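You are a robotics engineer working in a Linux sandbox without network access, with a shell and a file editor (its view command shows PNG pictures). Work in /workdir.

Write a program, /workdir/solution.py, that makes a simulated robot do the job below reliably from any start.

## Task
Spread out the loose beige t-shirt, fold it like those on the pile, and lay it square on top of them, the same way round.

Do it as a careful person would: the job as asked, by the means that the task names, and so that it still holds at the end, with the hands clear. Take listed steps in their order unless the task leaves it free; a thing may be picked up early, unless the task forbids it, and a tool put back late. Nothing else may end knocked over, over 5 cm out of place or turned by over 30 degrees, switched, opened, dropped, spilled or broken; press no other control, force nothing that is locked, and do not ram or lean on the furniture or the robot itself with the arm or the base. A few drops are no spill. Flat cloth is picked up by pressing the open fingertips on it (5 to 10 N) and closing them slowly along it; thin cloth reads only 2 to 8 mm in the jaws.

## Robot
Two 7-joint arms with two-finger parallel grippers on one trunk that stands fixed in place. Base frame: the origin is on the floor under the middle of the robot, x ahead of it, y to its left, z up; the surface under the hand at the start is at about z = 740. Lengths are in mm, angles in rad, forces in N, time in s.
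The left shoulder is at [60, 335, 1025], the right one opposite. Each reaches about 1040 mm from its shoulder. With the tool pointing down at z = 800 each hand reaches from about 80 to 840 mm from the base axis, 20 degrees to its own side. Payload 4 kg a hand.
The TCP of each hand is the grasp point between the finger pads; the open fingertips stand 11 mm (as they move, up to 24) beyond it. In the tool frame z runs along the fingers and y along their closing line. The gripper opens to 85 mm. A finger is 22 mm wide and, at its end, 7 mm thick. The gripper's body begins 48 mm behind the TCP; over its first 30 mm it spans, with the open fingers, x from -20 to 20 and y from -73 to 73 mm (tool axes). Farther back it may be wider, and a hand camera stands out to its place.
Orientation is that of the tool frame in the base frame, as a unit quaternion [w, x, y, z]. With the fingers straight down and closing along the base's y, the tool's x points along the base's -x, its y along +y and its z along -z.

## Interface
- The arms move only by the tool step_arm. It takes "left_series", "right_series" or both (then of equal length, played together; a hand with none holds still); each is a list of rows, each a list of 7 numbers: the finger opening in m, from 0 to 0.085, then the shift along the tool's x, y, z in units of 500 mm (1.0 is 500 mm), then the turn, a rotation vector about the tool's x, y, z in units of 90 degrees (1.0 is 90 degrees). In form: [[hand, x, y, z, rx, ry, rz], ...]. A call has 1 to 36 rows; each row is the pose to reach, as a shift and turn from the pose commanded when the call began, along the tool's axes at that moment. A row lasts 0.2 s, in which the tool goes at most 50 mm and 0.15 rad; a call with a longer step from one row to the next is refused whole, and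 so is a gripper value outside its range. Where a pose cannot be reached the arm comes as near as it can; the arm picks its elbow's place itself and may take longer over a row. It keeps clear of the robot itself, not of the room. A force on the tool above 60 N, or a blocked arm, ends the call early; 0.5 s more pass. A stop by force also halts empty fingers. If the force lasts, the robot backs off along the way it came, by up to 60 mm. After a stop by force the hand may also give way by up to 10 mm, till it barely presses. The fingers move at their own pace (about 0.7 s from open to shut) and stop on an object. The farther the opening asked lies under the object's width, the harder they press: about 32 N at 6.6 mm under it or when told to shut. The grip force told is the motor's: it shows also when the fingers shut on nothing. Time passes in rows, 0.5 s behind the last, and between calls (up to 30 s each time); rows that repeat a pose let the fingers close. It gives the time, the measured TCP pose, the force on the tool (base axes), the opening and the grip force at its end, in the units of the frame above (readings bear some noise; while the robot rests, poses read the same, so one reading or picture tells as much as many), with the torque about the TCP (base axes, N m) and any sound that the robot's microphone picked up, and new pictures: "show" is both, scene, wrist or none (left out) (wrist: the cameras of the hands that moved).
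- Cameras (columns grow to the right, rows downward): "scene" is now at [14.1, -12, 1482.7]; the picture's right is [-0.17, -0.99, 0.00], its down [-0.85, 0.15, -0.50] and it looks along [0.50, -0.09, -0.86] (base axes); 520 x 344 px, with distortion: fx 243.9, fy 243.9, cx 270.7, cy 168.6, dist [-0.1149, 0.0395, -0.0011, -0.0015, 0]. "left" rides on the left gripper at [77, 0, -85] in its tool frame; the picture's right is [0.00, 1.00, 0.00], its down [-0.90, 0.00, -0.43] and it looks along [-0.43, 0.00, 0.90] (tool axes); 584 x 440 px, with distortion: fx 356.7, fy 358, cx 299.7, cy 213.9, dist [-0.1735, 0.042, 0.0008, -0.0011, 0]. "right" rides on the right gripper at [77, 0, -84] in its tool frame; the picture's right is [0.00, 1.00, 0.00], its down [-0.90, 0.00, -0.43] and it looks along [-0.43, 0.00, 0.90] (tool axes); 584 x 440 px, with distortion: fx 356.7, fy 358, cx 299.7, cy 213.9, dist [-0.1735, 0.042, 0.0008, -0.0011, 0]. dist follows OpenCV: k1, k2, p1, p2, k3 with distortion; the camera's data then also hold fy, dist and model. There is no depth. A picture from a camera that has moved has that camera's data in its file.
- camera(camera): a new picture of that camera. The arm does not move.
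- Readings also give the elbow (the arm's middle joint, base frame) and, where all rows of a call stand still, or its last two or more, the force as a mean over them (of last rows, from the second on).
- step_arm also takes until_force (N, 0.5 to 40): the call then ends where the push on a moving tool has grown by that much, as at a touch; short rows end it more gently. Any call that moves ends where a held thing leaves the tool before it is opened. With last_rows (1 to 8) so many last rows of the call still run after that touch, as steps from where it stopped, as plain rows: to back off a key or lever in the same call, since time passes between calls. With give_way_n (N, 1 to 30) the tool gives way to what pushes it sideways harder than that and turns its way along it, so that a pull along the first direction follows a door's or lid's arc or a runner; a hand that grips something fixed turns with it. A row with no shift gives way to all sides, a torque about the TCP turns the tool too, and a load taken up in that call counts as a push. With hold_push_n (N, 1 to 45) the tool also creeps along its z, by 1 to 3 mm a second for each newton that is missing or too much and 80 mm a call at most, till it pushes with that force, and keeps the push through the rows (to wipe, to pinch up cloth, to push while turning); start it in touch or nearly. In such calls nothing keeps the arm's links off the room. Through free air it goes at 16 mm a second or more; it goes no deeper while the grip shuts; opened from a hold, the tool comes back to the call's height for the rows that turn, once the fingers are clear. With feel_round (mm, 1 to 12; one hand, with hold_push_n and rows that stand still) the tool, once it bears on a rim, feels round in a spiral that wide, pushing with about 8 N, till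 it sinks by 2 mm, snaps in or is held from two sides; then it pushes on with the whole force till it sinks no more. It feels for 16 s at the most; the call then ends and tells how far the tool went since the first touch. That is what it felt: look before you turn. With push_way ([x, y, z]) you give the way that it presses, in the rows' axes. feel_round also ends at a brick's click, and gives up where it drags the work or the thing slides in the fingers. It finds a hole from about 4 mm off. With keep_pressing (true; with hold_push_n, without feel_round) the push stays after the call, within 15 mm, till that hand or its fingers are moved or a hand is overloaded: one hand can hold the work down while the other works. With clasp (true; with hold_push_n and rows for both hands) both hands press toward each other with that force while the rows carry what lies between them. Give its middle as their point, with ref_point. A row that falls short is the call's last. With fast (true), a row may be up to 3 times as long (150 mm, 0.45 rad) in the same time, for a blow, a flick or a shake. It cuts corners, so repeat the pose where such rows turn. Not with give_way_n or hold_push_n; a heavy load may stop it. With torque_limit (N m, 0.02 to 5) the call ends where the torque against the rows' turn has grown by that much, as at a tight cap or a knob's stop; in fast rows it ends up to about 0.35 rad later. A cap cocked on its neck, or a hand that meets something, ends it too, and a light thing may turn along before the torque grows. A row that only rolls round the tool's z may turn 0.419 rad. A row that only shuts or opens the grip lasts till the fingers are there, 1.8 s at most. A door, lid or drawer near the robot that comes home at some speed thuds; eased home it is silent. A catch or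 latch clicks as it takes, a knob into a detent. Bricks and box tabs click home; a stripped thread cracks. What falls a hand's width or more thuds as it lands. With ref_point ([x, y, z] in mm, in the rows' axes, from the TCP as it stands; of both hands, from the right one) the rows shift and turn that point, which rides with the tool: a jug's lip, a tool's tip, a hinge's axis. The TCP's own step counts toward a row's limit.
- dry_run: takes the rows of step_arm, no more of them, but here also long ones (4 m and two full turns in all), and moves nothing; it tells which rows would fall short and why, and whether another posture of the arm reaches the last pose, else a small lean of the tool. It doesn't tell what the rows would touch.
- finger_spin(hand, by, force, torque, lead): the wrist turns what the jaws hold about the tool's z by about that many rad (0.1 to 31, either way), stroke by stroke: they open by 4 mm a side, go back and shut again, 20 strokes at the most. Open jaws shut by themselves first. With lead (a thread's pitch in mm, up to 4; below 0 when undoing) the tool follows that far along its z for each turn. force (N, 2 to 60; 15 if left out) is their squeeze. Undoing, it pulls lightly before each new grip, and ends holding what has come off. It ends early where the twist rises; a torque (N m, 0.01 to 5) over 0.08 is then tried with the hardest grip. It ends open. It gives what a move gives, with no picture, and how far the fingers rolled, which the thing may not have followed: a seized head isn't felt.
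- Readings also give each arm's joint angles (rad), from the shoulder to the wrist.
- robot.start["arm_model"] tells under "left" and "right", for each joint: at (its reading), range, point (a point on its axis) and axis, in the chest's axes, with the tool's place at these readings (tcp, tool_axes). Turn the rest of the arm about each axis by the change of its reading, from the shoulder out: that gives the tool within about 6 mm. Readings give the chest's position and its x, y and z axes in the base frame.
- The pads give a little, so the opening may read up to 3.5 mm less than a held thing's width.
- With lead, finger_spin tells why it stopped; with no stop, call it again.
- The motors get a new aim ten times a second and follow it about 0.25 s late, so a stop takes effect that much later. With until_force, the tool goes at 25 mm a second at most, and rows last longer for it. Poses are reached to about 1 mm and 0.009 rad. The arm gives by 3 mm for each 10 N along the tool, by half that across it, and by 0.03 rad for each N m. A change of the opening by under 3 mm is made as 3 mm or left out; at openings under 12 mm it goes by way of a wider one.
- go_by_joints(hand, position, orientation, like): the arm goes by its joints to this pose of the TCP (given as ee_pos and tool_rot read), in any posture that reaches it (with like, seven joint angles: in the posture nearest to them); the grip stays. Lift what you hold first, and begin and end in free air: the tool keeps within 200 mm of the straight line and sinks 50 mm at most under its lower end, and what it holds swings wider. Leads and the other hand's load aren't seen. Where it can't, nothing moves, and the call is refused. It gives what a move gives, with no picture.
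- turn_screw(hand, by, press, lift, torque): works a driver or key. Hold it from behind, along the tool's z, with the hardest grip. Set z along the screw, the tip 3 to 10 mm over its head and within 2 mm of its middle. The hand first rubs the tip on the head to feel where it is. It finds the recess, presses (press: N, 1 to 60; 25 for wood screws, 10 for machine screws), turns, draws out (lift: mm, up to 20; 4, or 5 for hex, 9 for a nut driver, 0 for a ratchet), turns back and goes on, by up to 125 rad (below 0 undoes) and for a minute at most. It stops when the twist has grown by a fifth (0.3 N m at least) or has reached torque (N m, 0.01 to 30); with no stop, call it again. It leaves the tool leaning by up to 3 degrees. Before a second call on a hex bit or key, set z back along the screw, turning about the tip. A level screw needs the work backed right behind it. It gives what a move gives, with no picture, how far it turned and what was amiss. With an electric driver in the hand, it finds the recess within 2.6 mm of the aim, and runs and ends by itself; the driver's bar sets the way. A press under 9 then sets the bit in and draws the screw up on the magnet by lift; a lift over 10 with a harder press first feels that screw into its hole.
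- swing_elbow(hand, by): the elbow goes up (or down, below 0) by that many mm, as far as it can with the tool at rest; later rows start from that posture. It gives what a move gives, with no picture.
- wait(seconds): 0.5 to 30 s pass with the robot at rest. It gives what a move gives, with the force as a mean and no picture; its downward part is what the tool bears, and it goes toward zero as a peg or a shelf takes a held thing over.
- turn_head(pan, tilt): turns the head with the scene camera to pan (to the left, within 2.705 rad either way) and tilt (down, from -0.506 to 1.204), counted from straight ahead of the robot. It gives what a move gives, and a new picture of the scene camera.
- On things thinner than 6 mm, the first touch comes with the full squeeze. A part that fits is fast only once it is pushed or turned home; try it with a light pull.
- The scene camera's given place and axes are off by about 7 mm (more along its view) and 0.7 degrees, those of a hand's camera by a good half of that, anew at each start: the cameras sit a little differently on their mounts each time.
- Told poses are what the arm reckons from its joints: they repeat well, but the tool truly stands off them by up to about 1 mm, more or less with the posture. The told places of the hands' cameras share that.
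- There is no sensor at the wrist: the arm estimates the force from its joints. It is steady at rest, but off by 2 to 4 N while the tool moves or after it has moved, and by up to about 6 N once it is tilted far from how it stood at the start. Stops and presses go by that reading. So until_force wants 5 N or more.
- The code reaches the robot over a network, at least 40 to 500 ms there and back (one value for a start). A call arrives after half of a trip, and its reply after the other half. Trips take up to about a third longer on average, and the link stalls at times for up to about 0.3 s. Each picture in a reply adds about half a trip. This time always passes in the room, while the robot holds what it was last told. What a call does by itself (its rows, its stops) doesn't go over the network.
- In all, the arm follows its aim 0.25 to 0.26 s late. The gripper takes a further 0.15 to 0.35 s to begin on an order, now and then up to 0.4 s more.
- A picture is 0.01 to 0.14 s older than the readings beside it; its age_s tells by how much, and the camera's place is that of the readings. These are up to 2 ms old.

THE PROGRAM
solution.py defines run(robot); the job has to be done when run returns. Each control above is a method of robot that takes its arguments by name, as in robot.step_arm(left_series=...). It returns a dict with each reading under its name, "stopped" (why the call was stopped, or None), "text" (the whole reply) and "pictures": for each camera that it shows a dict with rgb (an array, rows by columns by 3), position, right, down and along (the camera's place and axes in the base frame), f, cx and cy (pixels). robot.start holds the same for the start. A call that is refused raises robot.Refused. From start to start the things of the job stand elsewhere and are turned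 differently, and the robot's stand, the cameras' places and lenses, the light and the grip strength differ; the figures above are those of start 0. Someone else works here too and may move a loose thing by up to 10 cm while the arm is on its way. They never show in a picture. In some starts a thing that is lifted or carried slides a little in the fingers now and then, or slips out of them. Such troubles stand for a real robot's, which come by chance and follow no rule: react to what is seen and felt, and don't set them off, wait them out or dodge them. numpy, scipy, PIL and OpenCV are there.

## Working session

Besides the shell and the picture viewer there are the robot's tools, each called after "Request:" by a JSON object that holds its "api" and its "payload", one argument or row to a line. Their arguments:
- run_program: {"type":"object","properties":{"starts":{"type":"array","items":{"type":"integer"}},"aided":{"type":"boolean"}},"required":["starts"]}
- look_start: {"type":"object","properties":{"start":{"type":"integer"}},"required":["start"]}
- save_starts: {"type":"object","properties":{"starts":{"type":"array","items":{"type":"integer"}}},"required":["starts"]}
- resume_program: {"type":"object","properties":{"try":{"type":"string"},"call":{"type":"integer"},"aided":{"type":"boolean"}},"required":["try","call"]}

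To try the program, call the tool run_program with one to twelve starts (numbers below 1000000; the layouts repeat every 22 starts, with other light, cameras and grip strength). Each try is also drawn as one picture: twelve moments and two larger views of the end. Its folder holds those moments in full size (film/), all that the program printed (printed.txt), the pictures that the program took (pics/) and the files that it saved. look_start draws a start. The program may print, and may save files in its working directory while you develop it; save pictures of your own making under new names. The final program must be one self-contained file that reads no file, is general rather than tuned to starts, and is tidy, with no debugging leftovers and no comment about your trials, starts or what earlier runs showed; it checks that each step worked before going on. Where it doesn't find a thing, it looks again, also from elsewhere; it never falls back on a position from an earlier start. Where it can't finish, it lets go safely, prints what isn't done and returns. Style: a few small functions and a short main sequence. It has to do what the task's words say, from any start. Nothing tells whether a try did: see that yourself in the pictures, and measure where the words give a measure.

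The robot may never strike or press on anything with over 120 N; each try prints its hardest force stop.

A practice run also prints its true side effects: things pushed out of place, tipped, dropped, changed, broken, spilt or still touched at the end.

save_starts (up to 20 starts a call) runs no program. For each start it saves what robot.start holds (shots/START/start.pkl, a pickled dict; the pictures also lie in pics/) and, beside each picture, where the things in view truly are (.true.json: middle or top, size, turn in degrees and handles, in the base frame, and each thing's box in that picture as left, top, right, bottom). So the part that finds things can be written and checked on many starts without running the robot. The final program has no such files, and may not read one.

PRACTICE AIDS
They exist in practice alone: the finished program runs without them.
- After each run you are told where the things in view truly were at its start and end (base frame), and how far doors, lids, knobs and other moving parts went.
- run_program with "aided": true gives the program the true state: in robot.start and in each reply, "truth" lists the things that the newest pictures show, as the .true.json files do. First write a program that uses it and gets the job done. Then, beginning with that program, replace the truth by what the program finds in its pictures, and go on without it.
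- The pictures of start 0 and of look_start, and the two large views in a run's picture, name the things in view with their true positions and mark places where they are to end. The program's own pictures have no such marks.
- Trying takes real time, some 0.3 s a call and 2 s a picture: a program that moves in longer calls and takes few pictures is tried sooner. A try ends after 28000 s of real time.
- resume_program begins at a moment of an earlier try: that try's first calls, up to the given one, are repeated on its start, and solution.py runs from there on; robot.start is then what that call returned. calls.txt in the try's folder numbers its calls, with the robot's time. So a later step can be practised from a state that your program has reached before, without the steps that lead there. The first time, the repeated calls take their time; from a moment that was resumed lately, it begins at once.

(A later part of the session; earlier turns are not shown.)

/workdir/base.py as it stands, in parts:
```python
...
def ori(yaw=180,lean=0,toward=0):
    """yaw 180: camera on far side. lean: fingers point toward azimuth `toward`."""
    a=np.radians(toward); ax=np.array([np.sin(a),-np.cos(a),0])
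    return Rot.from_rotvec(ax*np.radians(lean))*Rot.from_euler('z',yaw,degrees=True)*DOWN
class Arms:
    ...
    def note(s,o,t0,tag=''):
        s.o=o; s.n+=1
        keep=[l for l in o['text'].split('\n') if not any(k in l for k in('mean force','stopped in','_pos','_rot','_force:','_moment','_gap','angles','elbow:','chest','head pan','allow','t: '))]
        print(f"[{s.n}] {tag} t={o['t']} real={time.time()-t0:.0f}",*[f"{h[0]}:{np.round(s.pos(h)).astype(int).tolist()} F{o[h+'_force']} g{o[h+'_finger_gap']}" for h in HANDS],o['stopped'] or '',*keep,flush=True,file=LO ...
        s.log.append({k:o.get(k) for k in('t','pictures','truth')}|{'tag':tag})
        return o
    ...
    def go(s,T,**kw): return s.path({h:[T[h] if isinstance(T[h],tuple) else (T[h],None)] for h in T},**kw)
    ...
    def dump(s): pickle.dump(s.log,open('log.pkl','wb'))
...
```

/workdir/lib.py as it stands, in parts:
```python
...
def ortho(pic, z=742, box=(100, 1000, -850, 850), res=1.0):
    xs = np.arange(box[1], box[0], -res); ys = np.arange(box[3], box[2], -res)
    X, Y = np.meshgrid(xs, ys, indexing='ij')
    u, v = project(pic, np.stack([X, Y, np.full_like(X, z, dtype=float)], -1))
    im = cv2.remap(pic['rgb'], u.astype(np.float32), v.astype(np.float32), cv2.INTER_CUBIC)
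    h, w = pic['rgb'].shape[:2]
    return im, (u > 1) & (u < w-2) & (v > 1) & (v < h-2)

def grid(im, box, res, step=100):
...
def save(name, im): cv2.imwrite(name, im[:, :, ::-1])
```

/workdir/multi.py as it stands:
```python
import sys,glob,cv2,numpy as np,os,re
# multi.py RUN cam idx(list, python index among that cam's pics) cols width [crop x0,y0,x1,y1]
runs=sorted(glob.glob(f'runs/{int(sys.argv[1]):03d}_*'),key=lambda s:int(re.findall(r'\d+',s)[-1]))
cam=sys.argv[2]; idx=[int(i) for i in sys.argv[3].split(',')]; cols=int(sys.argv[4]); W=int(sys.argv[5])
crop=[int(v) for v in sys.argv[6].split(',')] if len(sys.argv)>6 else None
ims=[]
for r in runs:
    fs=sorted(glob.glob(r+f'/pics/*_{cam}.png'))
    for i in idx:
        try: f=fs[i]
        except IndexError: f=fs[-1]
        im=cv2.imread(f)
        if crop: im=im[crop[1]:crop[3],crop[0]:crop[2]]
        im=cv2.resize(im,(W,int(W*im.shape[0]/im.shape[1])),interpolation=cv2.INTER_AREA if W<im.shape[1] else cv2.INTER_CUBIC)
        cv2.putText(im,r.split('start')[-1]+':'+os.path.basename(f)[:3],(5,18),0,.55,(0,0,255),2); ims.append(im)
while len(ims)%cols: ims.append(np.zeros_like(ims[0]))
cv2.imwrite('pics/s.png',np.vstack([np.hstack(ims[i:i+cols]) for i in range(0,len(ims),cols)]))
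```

Request:
{"api": "run_program", "payload": {
  "starts": [0,1,2,3,4,5,6,7,8,9,10,11],
  "aided": true
}}

```text
start 0: the program ran to its end; ended at 53 s after 13 calls; force stops 0; side effects: none; picture: runs/008_start0/film.png
truly, at the start (base frame, mm): beige t-shirt middle [467.0, -50.0, 745.0], its own corners (two of the hem, then the upper outer ends) [[486.0, 284.0, 748.0], [712.0, -157.0, 742.0], [431.0, -213.0, 752.0], [531.0, 272.0, 741.0]], the middle of its top edge [656.0, -93.0, 742.0], 54% lying open; folded beige t-shirt middle [469.0, -594.0, 769.0], turned -89.0 degrees; folded beige t-shirt middle [486.0, -589.0, 749.0], turned -91.0 degrees; blue laundry tote middle [745.0, 450.0, 782.0], turned 0.0 degrees
truly, at the end (base frame, mm): beige t-shirt middle [581.0, 28.0, 745.0], its own corners (two of the hem, then the upper outer ends) [[947.0, 250.0, 742.0], [941.0, -205.0, 746.0], [414.0, -253.0, 746.0], [438.0, 246.0, 741.0]], the middle of its top edge [270.0, 30.0, 742.0], 91% lying open; blue laundry tote middle [745.0, 450.0, 782.0], turned 0.0 degrees; folded beige t-shirt middle [469.0, -594.0, 769.0], turned -89.0 degrees; folded beige t-shirt middle [486.0, -589.0, 749.0], turned -91.0 degrees

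start 1: the program ran to its end; ended at 56 s after 13 calls; force stops 0; side effects: none; picture: runs/008_start1/film.png
truly, at the start (base frame, mm): beige t-shirt middle [452.0, 79.0, 745.0], its own corners (two of the hem, then the upper outer ends) [[456.0, 414.0, 748.0], [702.0, -18.0, 742.0], [423.0, -85.0, 752.0], [502.0, 403.0, 741.0]], the middle of its top edge [643.0, 45.0, 742.0], 54% lying open; blue laundry tote middle [695.0, 600.0, 782.0], turned 0.0 degrees; folded beige t-shirt middle [419.0, -444.0, 769.0], turned -89.0 degrees; folded beige t-shirt middle [436.0, -439.0, 749.0], turned -91.0 degrees
truly, at the end (base frame, mm): beige t-shirt middle [650.0, 121.0, 751.0], its own corners (two of the hem, then the upper outer ends) [[891.0, 319.0, 742.0], [887.0, -124.0, 742.0], [323.0, -64.0, 743.0], [818.0, 313.0, 741.0]], the middle of its top edge [496.0, 249.0, 744.0], 63% lying open; folded beige t-shirt middle [419.0, -444.0, 769.0], turned -89.0 degrees; blue laundry tote middle [695.0, 600.0, 782.0], turned 0.0 degrees; folded beige t-shirt middle [436.0, -439.0, 749.0], turned -91.0 degrees

start 2: the program ran to its end; ended at 57 s after 13 calls; force stops 0; side effects: none; picture: runs/008_start2/film.png
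truly, at the start (base frame, mm): beige t-shirt middle [466.0, 31.0, 745.0], its own corners (two of the hem, then the upper outer ends) [[445.0, 365.0, 748.0], [722.0, -46.0, 742.0], [449.0, -135.0, 752.0], [491.0, 358.0, 741.0]], the middle of its top edge [658.0, 11.0, 742.0], 54% lying open; folded beige t-shirt middle [419.0, -494.0, 769.0], turned -89.0 degrees
truly, at the end (base frame, mm): beige t-shirt middle [664.0, 90.0, 750.0], its own corners (two of the hem, then the upper outer ends) [[889.0, 283.0, 771.0], [893.0, -169.0, 764.0], [335.0, -73.0, 747.0], [899.0, 280.0, 754.0]], the middle of its top edge [532.0, 227.0, 741.0], 59% lying open; blue laundry tote middle [695.0, 550.0, 782.0], turned 0.0 degrees; folded beige t-shirt middle [419.0, -494.0, 769.0], turned -89.0 degrees; folded beige t-shirt middle [436.0, -489.0, 749.0], turned -91.0 degrees

start 3: the program ran to its end; ended at 55 s after 17 calls; force stops 0; side effects: none; picture: runs/008_start3/film.png
truly, at the start (base frame, mm): beige t-shirt middle [502.0, 20.0, 745.0], its own corners (two of the hem, then the upper outer ends) [[522.0, 354.0, 748.0], [747.0, -88.0, 742.0], [465.0, -143.0, 752.0], [567.0, 342.0, 741.0]], the middle of its top edge [691.0, -23.0, 742.0], 54% lying open; folded beige t-shirt middle [469.0, -494.0, 769.0], turned -89.0 degrees; folded beige t-shirt middle [486.0, -489.0, 749.0], turned -91.0 degrees
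truly, at the end (base frame, mm): beige t-shirt middle [705.0, 90.0, 751.0], its own corners (two of the hem, then the upper outer ends) [[941.0, 272.0, 757.0], [944.0, -160.0, 767.0], [378.0, -84.0, 741.0], [941.0, 275.0, 741.0]], the middle of its top edge [569.0, 205.0, 742.0], 60% lying open; folded beige t-shirt middle [469.0, -494.0, 769.0], turned -89.0 degrees; folded beige t-shirt middle [486.0, -489.0, 749.0], turned -91.0 degrees; blue laundry tote middle [745.0, 550.0, 782.0], turned 0.0 degrees

start 4: the program ran to its end; ended at 52 s after 13 calls; force stops 0; side effects: none; picture: runs/008_start4/film.png
truly, at the start (base frame, mm): beige t-shirt middle [511.0, 1.0, 745.0], its own corners (two of the hem, then the upper outer ends) [[524.0, 335.0, 748.0], [759.0, -102.0, 742.0], [478.0, -163.0, 752.0], [570.0, 324.0, 741.0]], the middle of its top edge [701.0, -38.0, 742.0], 54% lying open; folded beige t-shirt middle [419.0, -494.0, 769.0], turned -89.0 degrees; folded beige t-shirt middle [436.0, -489.0, 749.0], turned -91.0 degrees
truly, at the end (base frame, mm): beige t-shirt middle [660.0, 86.0, 750.0], its own corners (two of the hem, then the upper outer ends) [[898.0, 270.0, 767.0], [897.0, -180.0, 749.0], [330.0, -69.0, 749.0], [899.0, 238.0, 762.0]], the middle of its top edge [528.0, 240.0, 742.0], 60% lying open; blue laundry tote middle [695.0, 550.0, 782.0], turned 0.0 degrees; folded beige t-shirt middle [419.0, -494.0, 769.0], turned -89.0 degrees; folded beige t-shirt middle [436.0, -489.0, 749.0], turned -91.0 degrees

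start 5: the program ran to its end; ended at 57 s after 13 calls; force stops 0; side effects: none; picture: runs/008_start5/film.png
truly, at the start (base frame, mm): beige t-shirt middle [422.0, 51.0, 745.0], its own corners (two of the hem, then the upper outer ends) [[431.0, 385.0, 748.0], [670.0, -50.0, 742.0], [390.0, -114.0, 752.0], [477.0, 374.0, 741.0]], the middle of its top edge [612.0, 13.0, 742.0], 54% lying open
truly, at the end (base frame, mm): beige t-shirt middle [650.0, 74.0, 751.0], its own corners (two of the hem, then the upper outer ends) [[898.0, 268.0, 749.0], [891.0, -181.0, 742.0], [317.0, -111.0, 741.0], [830.0, 259.0, 741.0]], the middle of its top edge [494.0, 182.0, 742.0], 62% lying open; blue laundry tote middle [695.0, 550.0, 782.0], turned 0.0 degrees; folded beige t-shirt middle [419.0, -494.0, 769.0], turned -89.0 degrees; folded beige t-shirt middle [436.0, -489.0, 749.0], turned -91.0 degrees

start 6: the program ran to its end; ended at 54 s after 13 calls; force stops 0; side effects: none; picture: runs/008_start6/film.png
truly, at the start (base frame, mm): beige t-shirt middle [465.0, 42.0, 745.0], its own corners (two of the hem, then the upper outer ends) [[479.0, 376.0, 748.0], [712.0, -62.0, 742.0], [432.0, -122.0, 752.0], [524.0, 364.0, 741.0]], the middle of its top edge [655.0, 2.0, 742.0], 54% lying open; folded beige t-shirt middle [419.0, -494.0, 769.0], turned -89.0 degrees; folded beige t-shirt middle [436.0, -489.0, 749.0], turned -91.0 degrees
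truly, at the end (base frame, mm): beige t-shirt middle [660.0, 91.0, 749.0], its own corners (two of the hem, then the upper outer ends) [[898.0, 281.0, 764.0], [889.0, -180.0, 751.0], [332.0, -65.0, 749.0], [899.0, 244.0, 741.0]], the middle of its top edge [519.0, 249.0, 742.0], 60% lying open; blue laundry tote middle [695.0, 550.0, 782.0], turned 0.0 degrees; folded beige t-shirt middle [419.0, -494.0, 769.0], turned -89.0 degrees; folded beige t-shirt middle [436.0, -489.0, 749.0], turned -91.0 degrees

start 7: the program ran to its end; ended at 64 s after 17 calls; force stops 0; side effects: none; picture: runs/008_start7/film.png
truly, at the start (base frame, mm): beige t-shirt middle [485.0, 54.0, 745.0], its own corners (two of the hem, then the upper outer ends) [[532.0, 385.0, 748.0], [721.0, -74.0, 742.0], [436.0, -106.0, 752.0], [576.0, 369.0, 741.0]], the middle of its top edge [670.0, -5.0, 742.0], 54% lying open; folded beige t-shirt middle [419.0, -494.0, 769.0], turned -89.0 degrees; folded beige t-shirt middle [436.0, -489.0, 749.0], turned -91.0 degrees
truly, at the end (base frame, mm): beige t-shirt middle [658.0, 85.0, 750.0], its own corners (two of the hem, then the upper outer ends) [[894.0, 262.0, 771.0], [896.0, -175.0, 748.0], [330.0, -75.0, 748.0], [890.0, 251.0, 756.0]], the middle of its top edge [522.0, 242.0, 744.0], 60% lying open; blue laundry tote middle [695.0, 550.0, 782.0], turned 0.0 degrees; folded beige t-shirt middle [419.0, -494.0, 769.0], turned -89.0 degrees; folded beige t-shirt middle [436.0, -489.0, 749.0], turned -91.0 degrees

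start 8: the program ran to its end; ended at 48 s after 13 calls; force stops 0; side effects: crew tee is still touched; picture: runs/008_start8/film.png
truly, at the start (base frame, mm): beige t-shirt middle [439.0, 9.0, 745.0], its own corners (two of the hem, then the upper outer ends) [[472.0, 342.0, 748.0], [680.0, -109.0, 742.0], [396.0, -152.0, 752.0], [517.0, 327.0, 741.0]], the middle of its top edge [626.0, -42.0, 742.0], 54% lying open; folded beige t-shirt middle [419.0, -494.0, 769.0], turned -89.0 degrees; folded beige t-shirt middle [436.0, -489.0, 749.0], turned -91.0 degrees
truly, at the end (base frame, mm): beige t-shirt middle [280.0, 104.0, 757.0], its own corners (two of the hem, then the upper outer ends) [[351.0, 303.0, 774.0], [289.0, -122.0, 788.0], [235.0, -95.0, 741.0], [381.0, 372.0, 746.0]], the middle of its top edge [239.0, 195.0, 742.0], 27% lying open; blue laundry tote middle [695.0, 550.0, 782.0], turned 0.0 degrees; folded beige t-shirt middle [419.0, -494.0, 769.0], turned -89.0 degrees; folded beige t-shirt middle [436.0, -489.0, 749.0], turned -91.0 degrees

start 9: the program ran to its end; ended at 47 s after 13 calls; force stops 0; side effects: crew tee is still touched; picture: runs/008_start9/film.png
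truly, at the start (base frame, mm): beige t-shirt middle [461.0, 156.0, 745.0], its own corners (two of the hem, then the upper outer ends) [[478.0, 490.0, 748.0], [707.0, 50.0, 742.0], [426.0, -7.0, 752.0], [523.0, 478.0, 741.0]], the middle of its top edge [650.0, 114.0, 742.0], 54% lying open; blue laundry tote middle [695.0, 650.0, 782.0], turned 0.0 degrees; folded beige t-shirt middle [419.0, -394.0, 769.0], turned -89.0 degrees; folded beige t-shirt middle [436.0, -389.0, 749.0], turned -91.0 degrees
truly, at the end (base frame, mm): beige t-shirt middle [266.0, 355.0, 770.0], its own corners (two of the hem, then the upper outer ends) [[520.0, 293.0, 742.0], [226.0, 301.0, 741.0], [175.0, 310.0, 733.0], [458.0, 338.0, 741.0]], the middle of its top edge [211.0, 304.0, 761.0], 18% lying open; folded beige t-shirt middle [419.0, -394.0, 769.0], turned -89.0 degrees; folded beige t-shirt middle [436.0, -389.0, 749.0], turned -91.0 degrees; blue laundry tote middle [695.0, 650.0, 782.0], turned 0.0 degrees

start 10: the program ran to its end; ended at 46 s after 13 calls; force stops 0; side effects: crew tee is still touched; picture: runs/008_start10/film.png
truly, at the start (base frame, mm): beige t-shirt middle [464.0, 48.0, 745.0], its own corners (two of the hem, then the upper outer ends) [[535.0, 375.0, 748.0], [689.0, -97.0, 742.0], [402.0, -107.0, 752.0], [578.0, 355.0, 741.0]], the middle of its top edge [644.0, -24.0, 742.0], 54% lying open; folded beige t-shirt middle [419.0, -494.0, 769.0], turned -89.0 degrees; folded beige t-shirt middle [436.0, -489.0, 749.0], turned -91.0 degrees; blue laundry tote middle [695.0, 550.0, 782.0], turned 0.0 degrees
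truly, at the end (base frame, mm): beige t-shirt middle [280.0, 107.0, 758.0], its own corners (two of the hem, then the upper outer ends) [[414.0, 219.0, 742.0], [372.0, -110.0, 761.0], [204.0, -96.0, 741.0], [443.0, 307.0, 755.0]], the middle of its top edge [228.0, 175.0, 742.0], 29% lying open; blue laundry tote middle [695.0, 550.0, 782.0], turned 0.0 degrees; folded beige t-shirt middle [419.0, -494.0, 769.0], turned -89.0 degrees; folded beige t-shirt middle [436.0, -489.0, 749.0], turned -91.0 degrees

start 11: the program ran to its end; ended at 67 s after 17 calls; force stops 0; side effects: none; picture: runs/008_start11/film.png
truly, at the start (base frame, mm): beige t-shirt middle [466.0, -101.0, 745.0], its own corners (two of the hem, then the upper outer ends) [[487.0, 233.0, 748.0], [711.0, -210.0, 742.0], [429.0, -264.0, 752.0], [532.0, 220.0, 741.0]], the middle of its top edge [655.0, -145.0, 742.0], 54% lying open; folded beige t-shirt middle [469.0, -594.0, 769.0], turned -89.0 degrees; folded beige t-shirt middle [486.0, -589.0, 749.0], turned -91.0 degrees
truly, at the end (base frame, mm): beige t-shirt middle [336.0, 75.0, 752.0], its own corners (two of the hem, then the upper outer ends) [[409.0, 267.0, 764.0], [483.0, -82.0, 754.0], [272.0, -114.0, 741.0], [490.0, 287.0, 744.0]], the middle of its top edge [274.0, 155.0, 743.0], 29% lying open; blue laundry tote middle [745.0, 450.0, 782.0], turned 0.0 degrees; folded beige t-shirt middle [469.0, -594.0, 769.0], turned -89.0 degrees; folded beige t-shirt middle [486.0, -589.0, 749.0], turned -91.0 degrees
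```

```bash
cd /workdir; python3 multi.py 8 scene -1 4 440 90,60,450,280
```

```text
(no output)
```

View /workdir/pics/s.png

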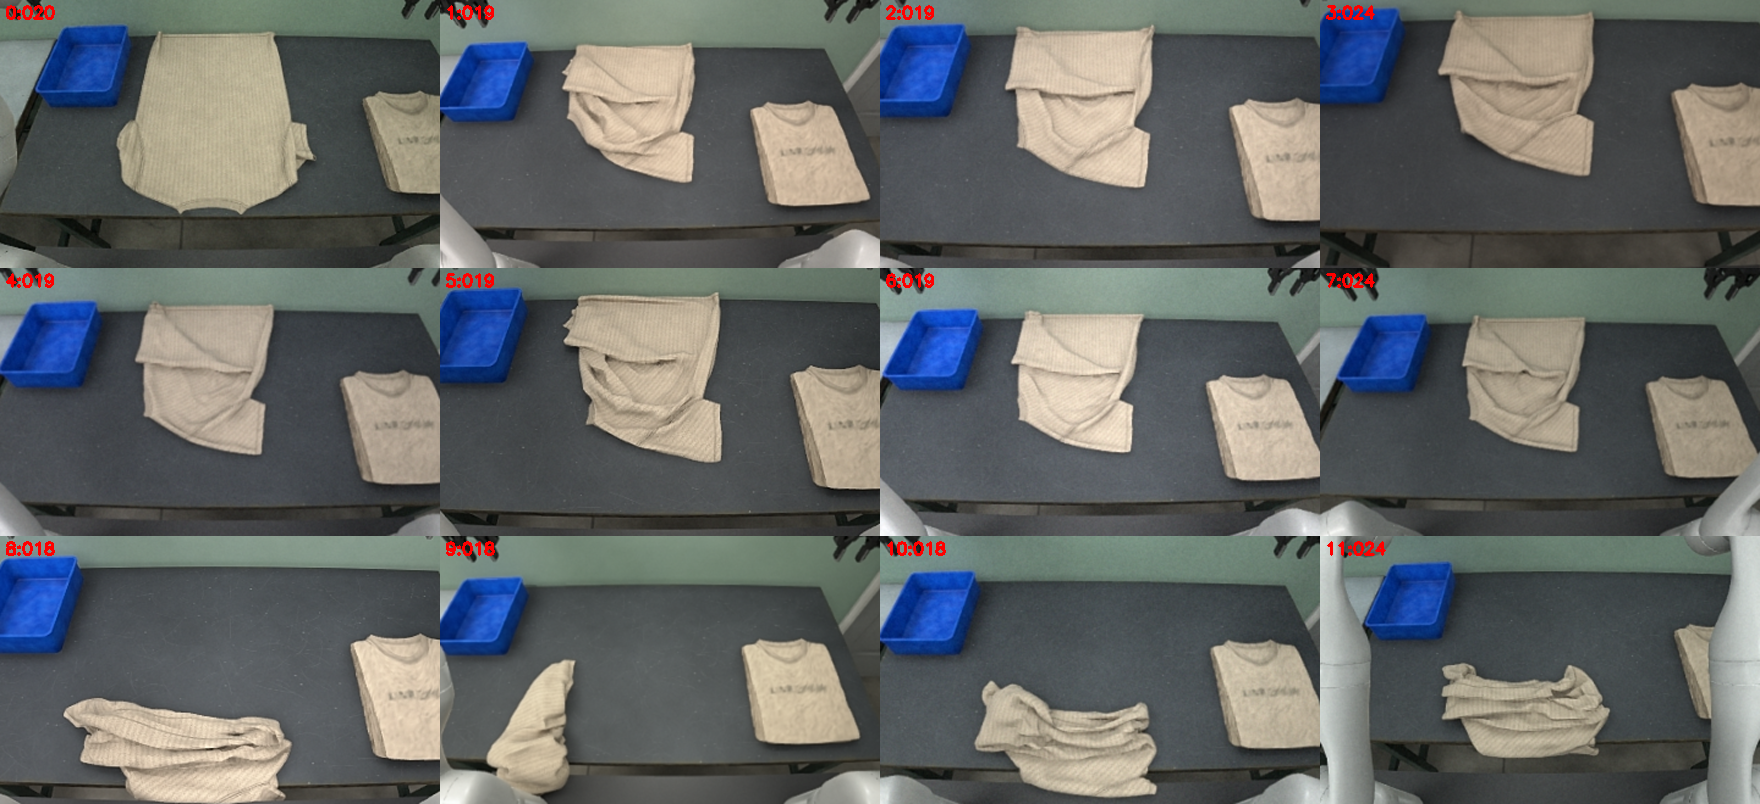

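```bash
cd /workdir; cut -c1-260 runs/008_start0/log.txt | tail -n +6; for s in 1 2 3 4 5 6 7 8 9 10 11; do echo == $s; grep -E "pinch|reach|stopped|grip" runs/008_start$s/log.txt | cut -c1-250 | sed 's/real=[0-9]* //'; done | head -70; python3 multi.py 8 left 1,2 6 290 150,120,450,340
```

```text
[4] over t=21.6 real=3 l:[485, 248, 803] F[0.8, 1.0, 0.9] g50.3 r:[683, -139, 805] F[-1.3, -0.3, -1.3] g50.3 
[5] down t=23.7 real=9 l:[485, 247, 769] F[1.6, 0.3, 1.6] g50.3 r:[682, -138, 767] F[-0.6, -0.7, 0.5] g50.0 
[6] pinch t=30.7 real=92 l:[485, 247, 768] F[1.2, -0.7, 4.2] g5.2 r:[682, -138, 767] F[-1.2, -0.5, 0.3] g50.3 
[7] pinch t=34.0 real=66 l:[486, 246, 769] F[1.0, -0.2, 0.6] g5.2 r:[681, -132, 766] F[-2.0, 1.0, 1.2] g3.7 stopped in row 7 (right hand): the held thing left the tool; the commanded pose is now the measured one
[8] lift t=36.3 real=42 l:[492, 245, 1049] F[-0.6, 1.0, -2.2] g4.8 r:[588, -157, 1048] F[0.8, -0.9, -1.2] g3.7 
[9] hang t=40.7 real=71 l:[251, 237, 1480] F[0.7, 1.6, -0.9] g4.4 r:[249, -176, 1479] F[1.6, -0.1, -2.8] g3.3 
[10] lay t=46.7 real=76 l:[911, 233, 777] F[-0.3, -0.1, -0.2] g4.4 r:[910, -175, 775] F[-0.5, -0.9, -1.1] g3.3 
[11] grip t=48.2 real=18 l:[911, 234, 776] F[-0.5, -0.3, 0.1] g50.3 r:[910, -175, 775] F[2.4, -1.2, -1.6] g49.6 
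[12] away t=52.3 real=4 l:[601, 450, 1100] F[0.2, -0.1, 0.6] g50.3 r:[601, -451, 1100] F[1.2, 0.1, -2.1] g49.6 
   truth [[947.0, 250.0, 742.0], [941.0, -205.0, 746.0], [414.0, -253.0, 746.0], [438.0, 246.0, 741.0]] [270.0, 30.0, 742.0] 0.91 776.0 [[337.0, 266.0, 745.0], [333.0, -196.0, 763.0], [941.0, -205.0, 746.0], [947.0, 250.0, 742.0]]
== 1
[6] pinch t=25.6 l:[428, 391, 769] F[2.0, -0.4, 4.1] g4.4 r:[672, -2, 769] F[0.2, -0.9, -0.1] g50.4 
[7] pinch t=32.4 l:[428, 390, 769] F[2.4, -0.5, 3.9] g4.4 r:[671, 3, 767] F[-1.2, 2.7, 7.0] g5.5 
[11] grip t=51.9 l:[861, 320, 776] F[-0.3, 1.4, 3.3] g49.9 r:[856, -120, 773] F[1.8, -1.2, 0.6] g49.5 
== 2
[6] pinch t=31.0 l:[453, 323, 769] F[0.4, -1.9, 6.0] g6.8 r:[690, -32, 768] F[0.0, 1.3, 0.2] g50.4 
[7] pinch t=34.0 l:[453, 323, 769] F[0.8, -2.1, 7.2] g6.8 r:[689, -26, 766] F[-2.7, 5.0, 8.7] g2.8 
[11] grip t=52.0 l:[862, 256, 777] F[-1.9, -2.0, -1.6] g50.0 r:[862, -154, 777] F[-1.9, -0.5, 1.0] g50.4 
== 3
[6] pinch t=26.6 l:[522, 316, 768] F[-1.4, -1.7, 5.1] g4.4 r:[718, -70, 769] F[-0.4, -2.3, -0.2] g50.3 
[7] pinch t=29.4 l:[522, 316, 768] F[-1.2, -2.0, 4.9] g4.4 r:[718, -66, 766] F[-2.2, 1.3, 6.0] g2.4 
[9] grip t=33.1 l:[489, 379, 769] F[0.2, 0.9, -0.1] g50.0 r:[688, -6, 767] F[-0.7, -1.9, 8.6] g2.4 
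[11] pinch t=37.6 l:[492, 376, 768] F[2.5, -6.2, 10.5] g6.8 r:[688, -6, 767] F[-0.7, -1.8, 8.4] g2.4 
[15] grip t=51.2 l:[909, 260, 773] F[-1.4, -1.4, 2.0] g50.3 r:[911, -158, 776] F[-1.2, -1.4, -2.1] g50.0 
== 4
[6] pinch t=27.9 l:[524, 298, 768] F[0.7, 0.0, 3.6] g4.3 r:[729, -84, 770] F[-0.1, 0.9, -0.5] g50.4 
[7] pinch t=31.2 l:[524, 298, 768] F[0.9, -0.2, 3.1] g4.3 r:[729, -78, 766] F[-3.8, 4.4, 7.2] g3.2 
[11] grip t=48.5 l:[863, 256, 778] F[1.0, 0.6, 0.8] g50.4 r:[860, -155, 776] F[0.2, -0.4, -0.2] g50.0 
== 5
[6] pinch t=27.3 l:[403, 362, 769] F[1.6, -2.0, 4.0] g4.0 r:[639, -32, 769] F[-0.3, 1.3, -0.7] g50.4 
[7] pinch t=34.1 l:[403, 362, 769] F[1.9, -2.5, 3.8] g4.0 r:[639, -29, 766] F[-0.9, 4.6, 5.5] g4.8 
[11] grip t=53.0 l:[860, 272, 776] F[0.7, 0.1, 3.2] g50.1 r:[860, -172, 774] F[-0.2, -0.6, -0.8] g50.4 
== 6
[6] pinch t=29.1 l:[483, 333, 769] F[1.9, -1.3, 4.4] g8.1 r:[682, -44, 768] F[-0.6, 0.3, 0.6] g50.4 
[7] pinch t=32.8 l:[483, 333, 769] F[2.0, -1.5, 4.4] g8.1 r:[681, -39, 766] F[-2.8, 7.1, 7.4] g3.6 
[11] grip t=49.4 l:[864, 252, 778] F[-0.2, -1.1, -0.8] g50.4 r:[860, -151, 776] F[2.2, 1.3, -0.2] g50.4 
== 7
[6] pinch t=30.6 l:[528, 347, 769] F[0.4, -0.4, 3.2] g4.8 r:[694, -54, 770] F[-1.3, 2.4, 1.2] g50.4 
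[7] pinch t=33.6 l:[528, 347, 769] F[0.6, -0.7, 3.0] g4.8 r:[694, -47, 766] F[-2.8, 5.8, 8.7] g3.3 
[9] grip t=38.0 l:[500, 411, 770] F[-0.5, -0.2, 0.2] g49.9 r:[670, 13, 767] F[-3.2, 2.9, 10.0] g3.3 
[11] pinch t=42.2 l:[506, 408, 768] F[3.4, -6.1, 11.4] g4.8 r:[670, 13, 767] F[-3.0, 3.1, 9.7] g3.3 
[15] grip t=60.2 l:[862, 254, 778] F[1.1, 0.9, 0.1] g49.9 r:[858, -153, 774] F[-1.8, 1.0, 1.5] g50.4 
== 8
[6] pinch t=27.0 l:[469, 305, 768] F[-1.2, -2.5, 2.2] g4.3 r:[651, -90, 769] F[0.1, 0.7, 1.0] g50.5 
[7] pinch t=30.2 l:[469, 305, 768] F[-1.0, -2.6, 2.4] g4.3 r:[652, -87, 767] F[-0.2, 3.5, 7.5] g2.4 
[10] lay t=41.8 l:[289, 260, 1075] F[1.3, -2.0, -0.4] g4.3 r:[279, -160, 1090] F[1.1, 0.6, 0.6] g2.4  left hand out of reach, approached as far as the arm can: row 5 (row 5: joint 4 at its end (1 is at the shoulder); short by 5.0 mm and 0.0 r
[11] grip t=43.4 l:[289, 260, 1075] F[1.3, -1.8, 0.4] g50.5 r:[279, -160, 1090] F[1.3, 0.4, 0.8] g49.7 
== 9
[6] pinch t=28.3 l:[449, 468, 768] F[-0.8, -2.6, 3.8] g4.9 r:[676, 67, 769] F[0.9, 0.4, -0.5] g50.5 
[7] pinch t=29.1 l:[449, 468, 768] F[-0.6, -2.5, 3.5] g4.9 r:[676, 68, 769] F[0.9, 0.5, -0.5] g50.5  right hand out of reach, approached as far as the arm can: row 1 (row 1: joint 4 at its end (1 is at the shoulder); short by 0.0 mm and 0.0 r
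[10] lay t=41.1 l:[340, 372, 1000] F[0.0, -3.8, 0.4] g4.1 r:[315, -74, 1035] F[-1.7, 1.9, -0.3] g0.0  right hand out of reach, approached as far as the arm can: row 7 (row 7: joint 4 at its end (1 is at the shoulder); short by 44.0 mm and 0.0
[11] grip t=42.7 l:[339, 373, 1000] F[0.2, -5.0, -1.1] g50.5 r:[315, -74, 1036] F[-1.4, 2.5, -0.8] g50.0 
== 10
[6] pinch t=26.4 l:[531, 332, 769] F[-0.5, -0.1, 7.0] g6.8 r:[663, -75, 769] F[-0.6, 0.6, 1.4] g50.3 
[7] pinch t=29.2 l:[531, 332, 769] F[-0.2, -0.3, 6.6] g6.8 r:[662, -69, 767] F[-0.5, 3.8, 8.4] g3.6 
[10] lay t=40.6 l:[288, 255, 1078] F[-1.5, -0.1, -0.4] g5.3 r:[278, -157, 1090] F[2.0, 1.0, 1.8] g3.6  left hand out of reach, approached as far as the arm can: row 5 (row 5: joint 4 at its end (1 is at the shoulder); short by 7.0 mm and 0.0 
[11] grip t=42.3 l:[288, 255, 1078] F[-0.4, 0.0, -0.6] g50.0 r:[279, -157, 1090] F[2.0, 0.7, 2.2] g49.6 
== 11
[6] pinch t=28.3 l:[486, 195, 768] F[0.3, -1.0, 4.3] g4.5 r:[681, -192, 768] F[-1.1, 0.4, 1.3] g50.4 
[7] pinch t=32.1 l:[486, 195, 768] F[0.4, -1.2, 4.0] g4.5 r:[683, -190, 766] F[0.1, 1.7, 7.4] g2.4 
[9] grip t=36.5 l:[454, 258, 768] F[1.0, 0.0, 0.1] g49.7 r:[652, -128, 767] F[0.8, 1.4, 8.6] g2.4 
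[11] pinch t=44.5 l:[457, 256, 767] F[2.5, -4.4, 9.0] g6.3 r:[652, -128, 767] F[0.7, 1.6, 8.3] g2.4 
[14] lay t=60.8 l:[366, 238, 1036] F[2.7, -0.8, -0.2] g5.9 r:[355, -179, 1056] F[0.4, 1.4, 0.6] g2.4  right hand out of reach, approached as far as the arm can: row 6 (row 6: joint 4 at its end (1 is at the shoulder); short by 23.0 mm and 0.0
[15] grip t=63.1 l:[366, 238, 1036] F[3.2, -0.9, 0.2] g50.0 r:[355, -180, 1056] F[1.4, -0.1, -0.5] g50.4 
```

View /workdir/pics/s.png

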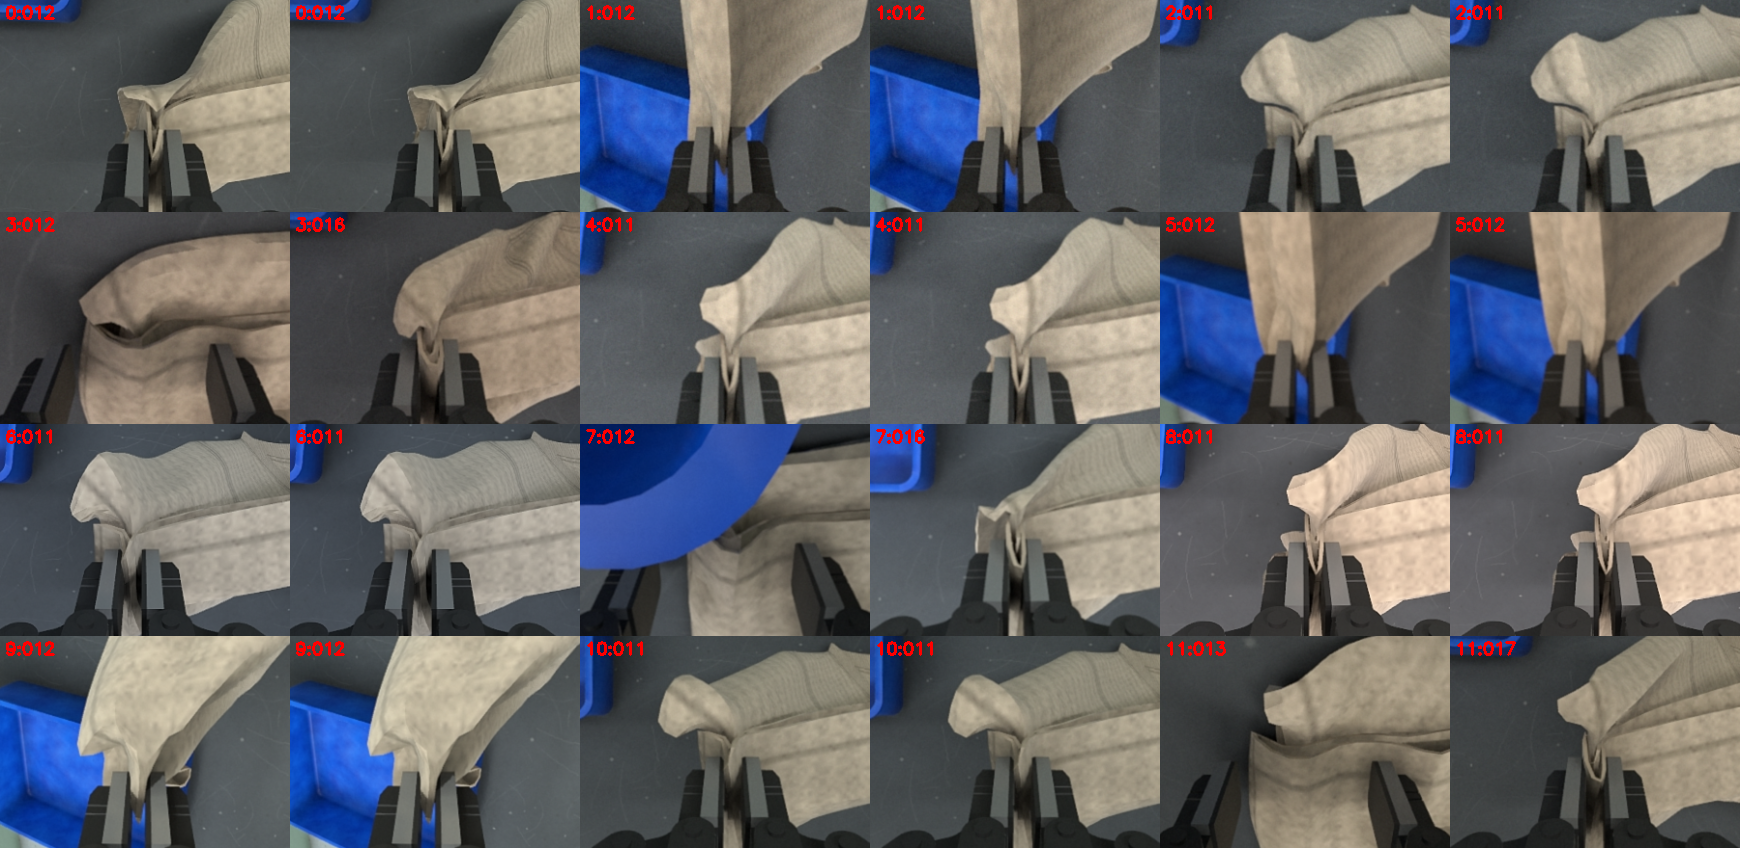

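```bash
cd /workdir; cat runs/008_start0/calls.txt | tail -4; cat > e5.py <<'E'
def run(robot):
    a=Arms(robot)
    try:
        a.go({'left':([430,270,980],ori(180)),'right':([430,-220,980],ori(180))},gap=0.085,show='both')
        W=0.05
        T={'left':([400,285],ori(270)),'right':([410,-250],ori(90))}
    finally: a.dump()
E
cat base.py e5.py > solution.py
cat > top.py <<'E'
# top.py RUNDIR idx-list cam box res  -> ortho sheets from log.pkl
import sys,glob
from lib import *
run=sys.argv[1] if not sys.argv[1].isdigit() else sorted(glob.glob(f'runs/{int(sys.argv[1]):03d}_*'))[0]
L=[l for l in pickle.load(open(run+'/log.pkl','rb')) if l['pictures']]
box=tuple(int(v) for v in sys.argv[3].split(',')); res=float(sys.argv[4]); cols=int(sys.argv[5]) if len(sys.argv)>5 else 2; z=float(sys.argv[6]) if len(sys.argv)>6 else 745
ims=[]
for it in sys.argv[2].split(','):
    cam={'s':'scene','l':'left','r':'right'}[it[0]]; P=[l for l in L if cam in l['pictures']]; l=P[int(it[1:])]
    im=grid(ortho(l['pictures'][cam],z,box,res)[0],box,res); cv2.putText(im,f"{it} {l['tag']}",(60,35),0,.6,(255,0,0),2); ims.append(im)
while len(ims)%cols: ims.append(np.zeros_like(ims[0]))
save('pics/s.png',np.vstack([np.hstack(ims[i:i+cols]) for i in range(0,len(ims),cols)]))
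E
```

```text
10 46.7 s step_arm
11 48.2 s step_arm
12 52.3 s step_arm
13 52.6 s camera
```

Request:
{"api": "resume_program", "payload": {
  "try": "runs/008_start0",
  "call": 13,
  "aided": true
}}

```text
start 0: the program ran to its end; ended at 55 s after 1 calls; force stops 0; side effects: none; picture: runs/009_start0/film.png
truly, at the start (base frame, mm): beige t-shirt middle [467.0, -50.0, 745.0], its own corners (two of the hem, then the upper outer ends) [[486.0, 284.0, 748.0], [712.0, -157.0, 742.0], [431.0, -213.0, 752.0], [531.0, 272.0, 741.0]], the middle of its top edge [656.0, -93.0, 742.0], 54% lying open; folded beige t-shirt middle [469.0, -594.0, 769.0], turned -89.0 degrees; folded beige t-shirt middle [486.0, -589.0, 749.0], turned -91.0 degrees; blue laundry tote middle [745.0, 450.0, 782.0], turned 0.0 degrees
truly, at the end (base frame, mm): beige t-shirt middle [581.0, 28.0, 745.0], its own corners (two of the hem, then the upper outer ends) [[947.0, 250.0, 742.0], [941.0, -205.0, 746.0], [414.0, -253.0, 746.0], [438.0, 246.0, 741.0]], the middle of its top edge [270.0, 30.0, 742.0], 91% lying open; blue laundry tote middle [745.0, 450.0, 782.0], turned 0.0 degrees; folded beige t-shirt middle [469.0, -594.0, 769.0], turned -89.0 degrees; folded beige t-shirt middle [486.0, -589.0, 749.0], turned -91.0 degrees
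```

```bash
cd /workdir; python3 top.py 9 l0,r0 200,620,-380,440 0.9 1
```

```text
(no output)
```

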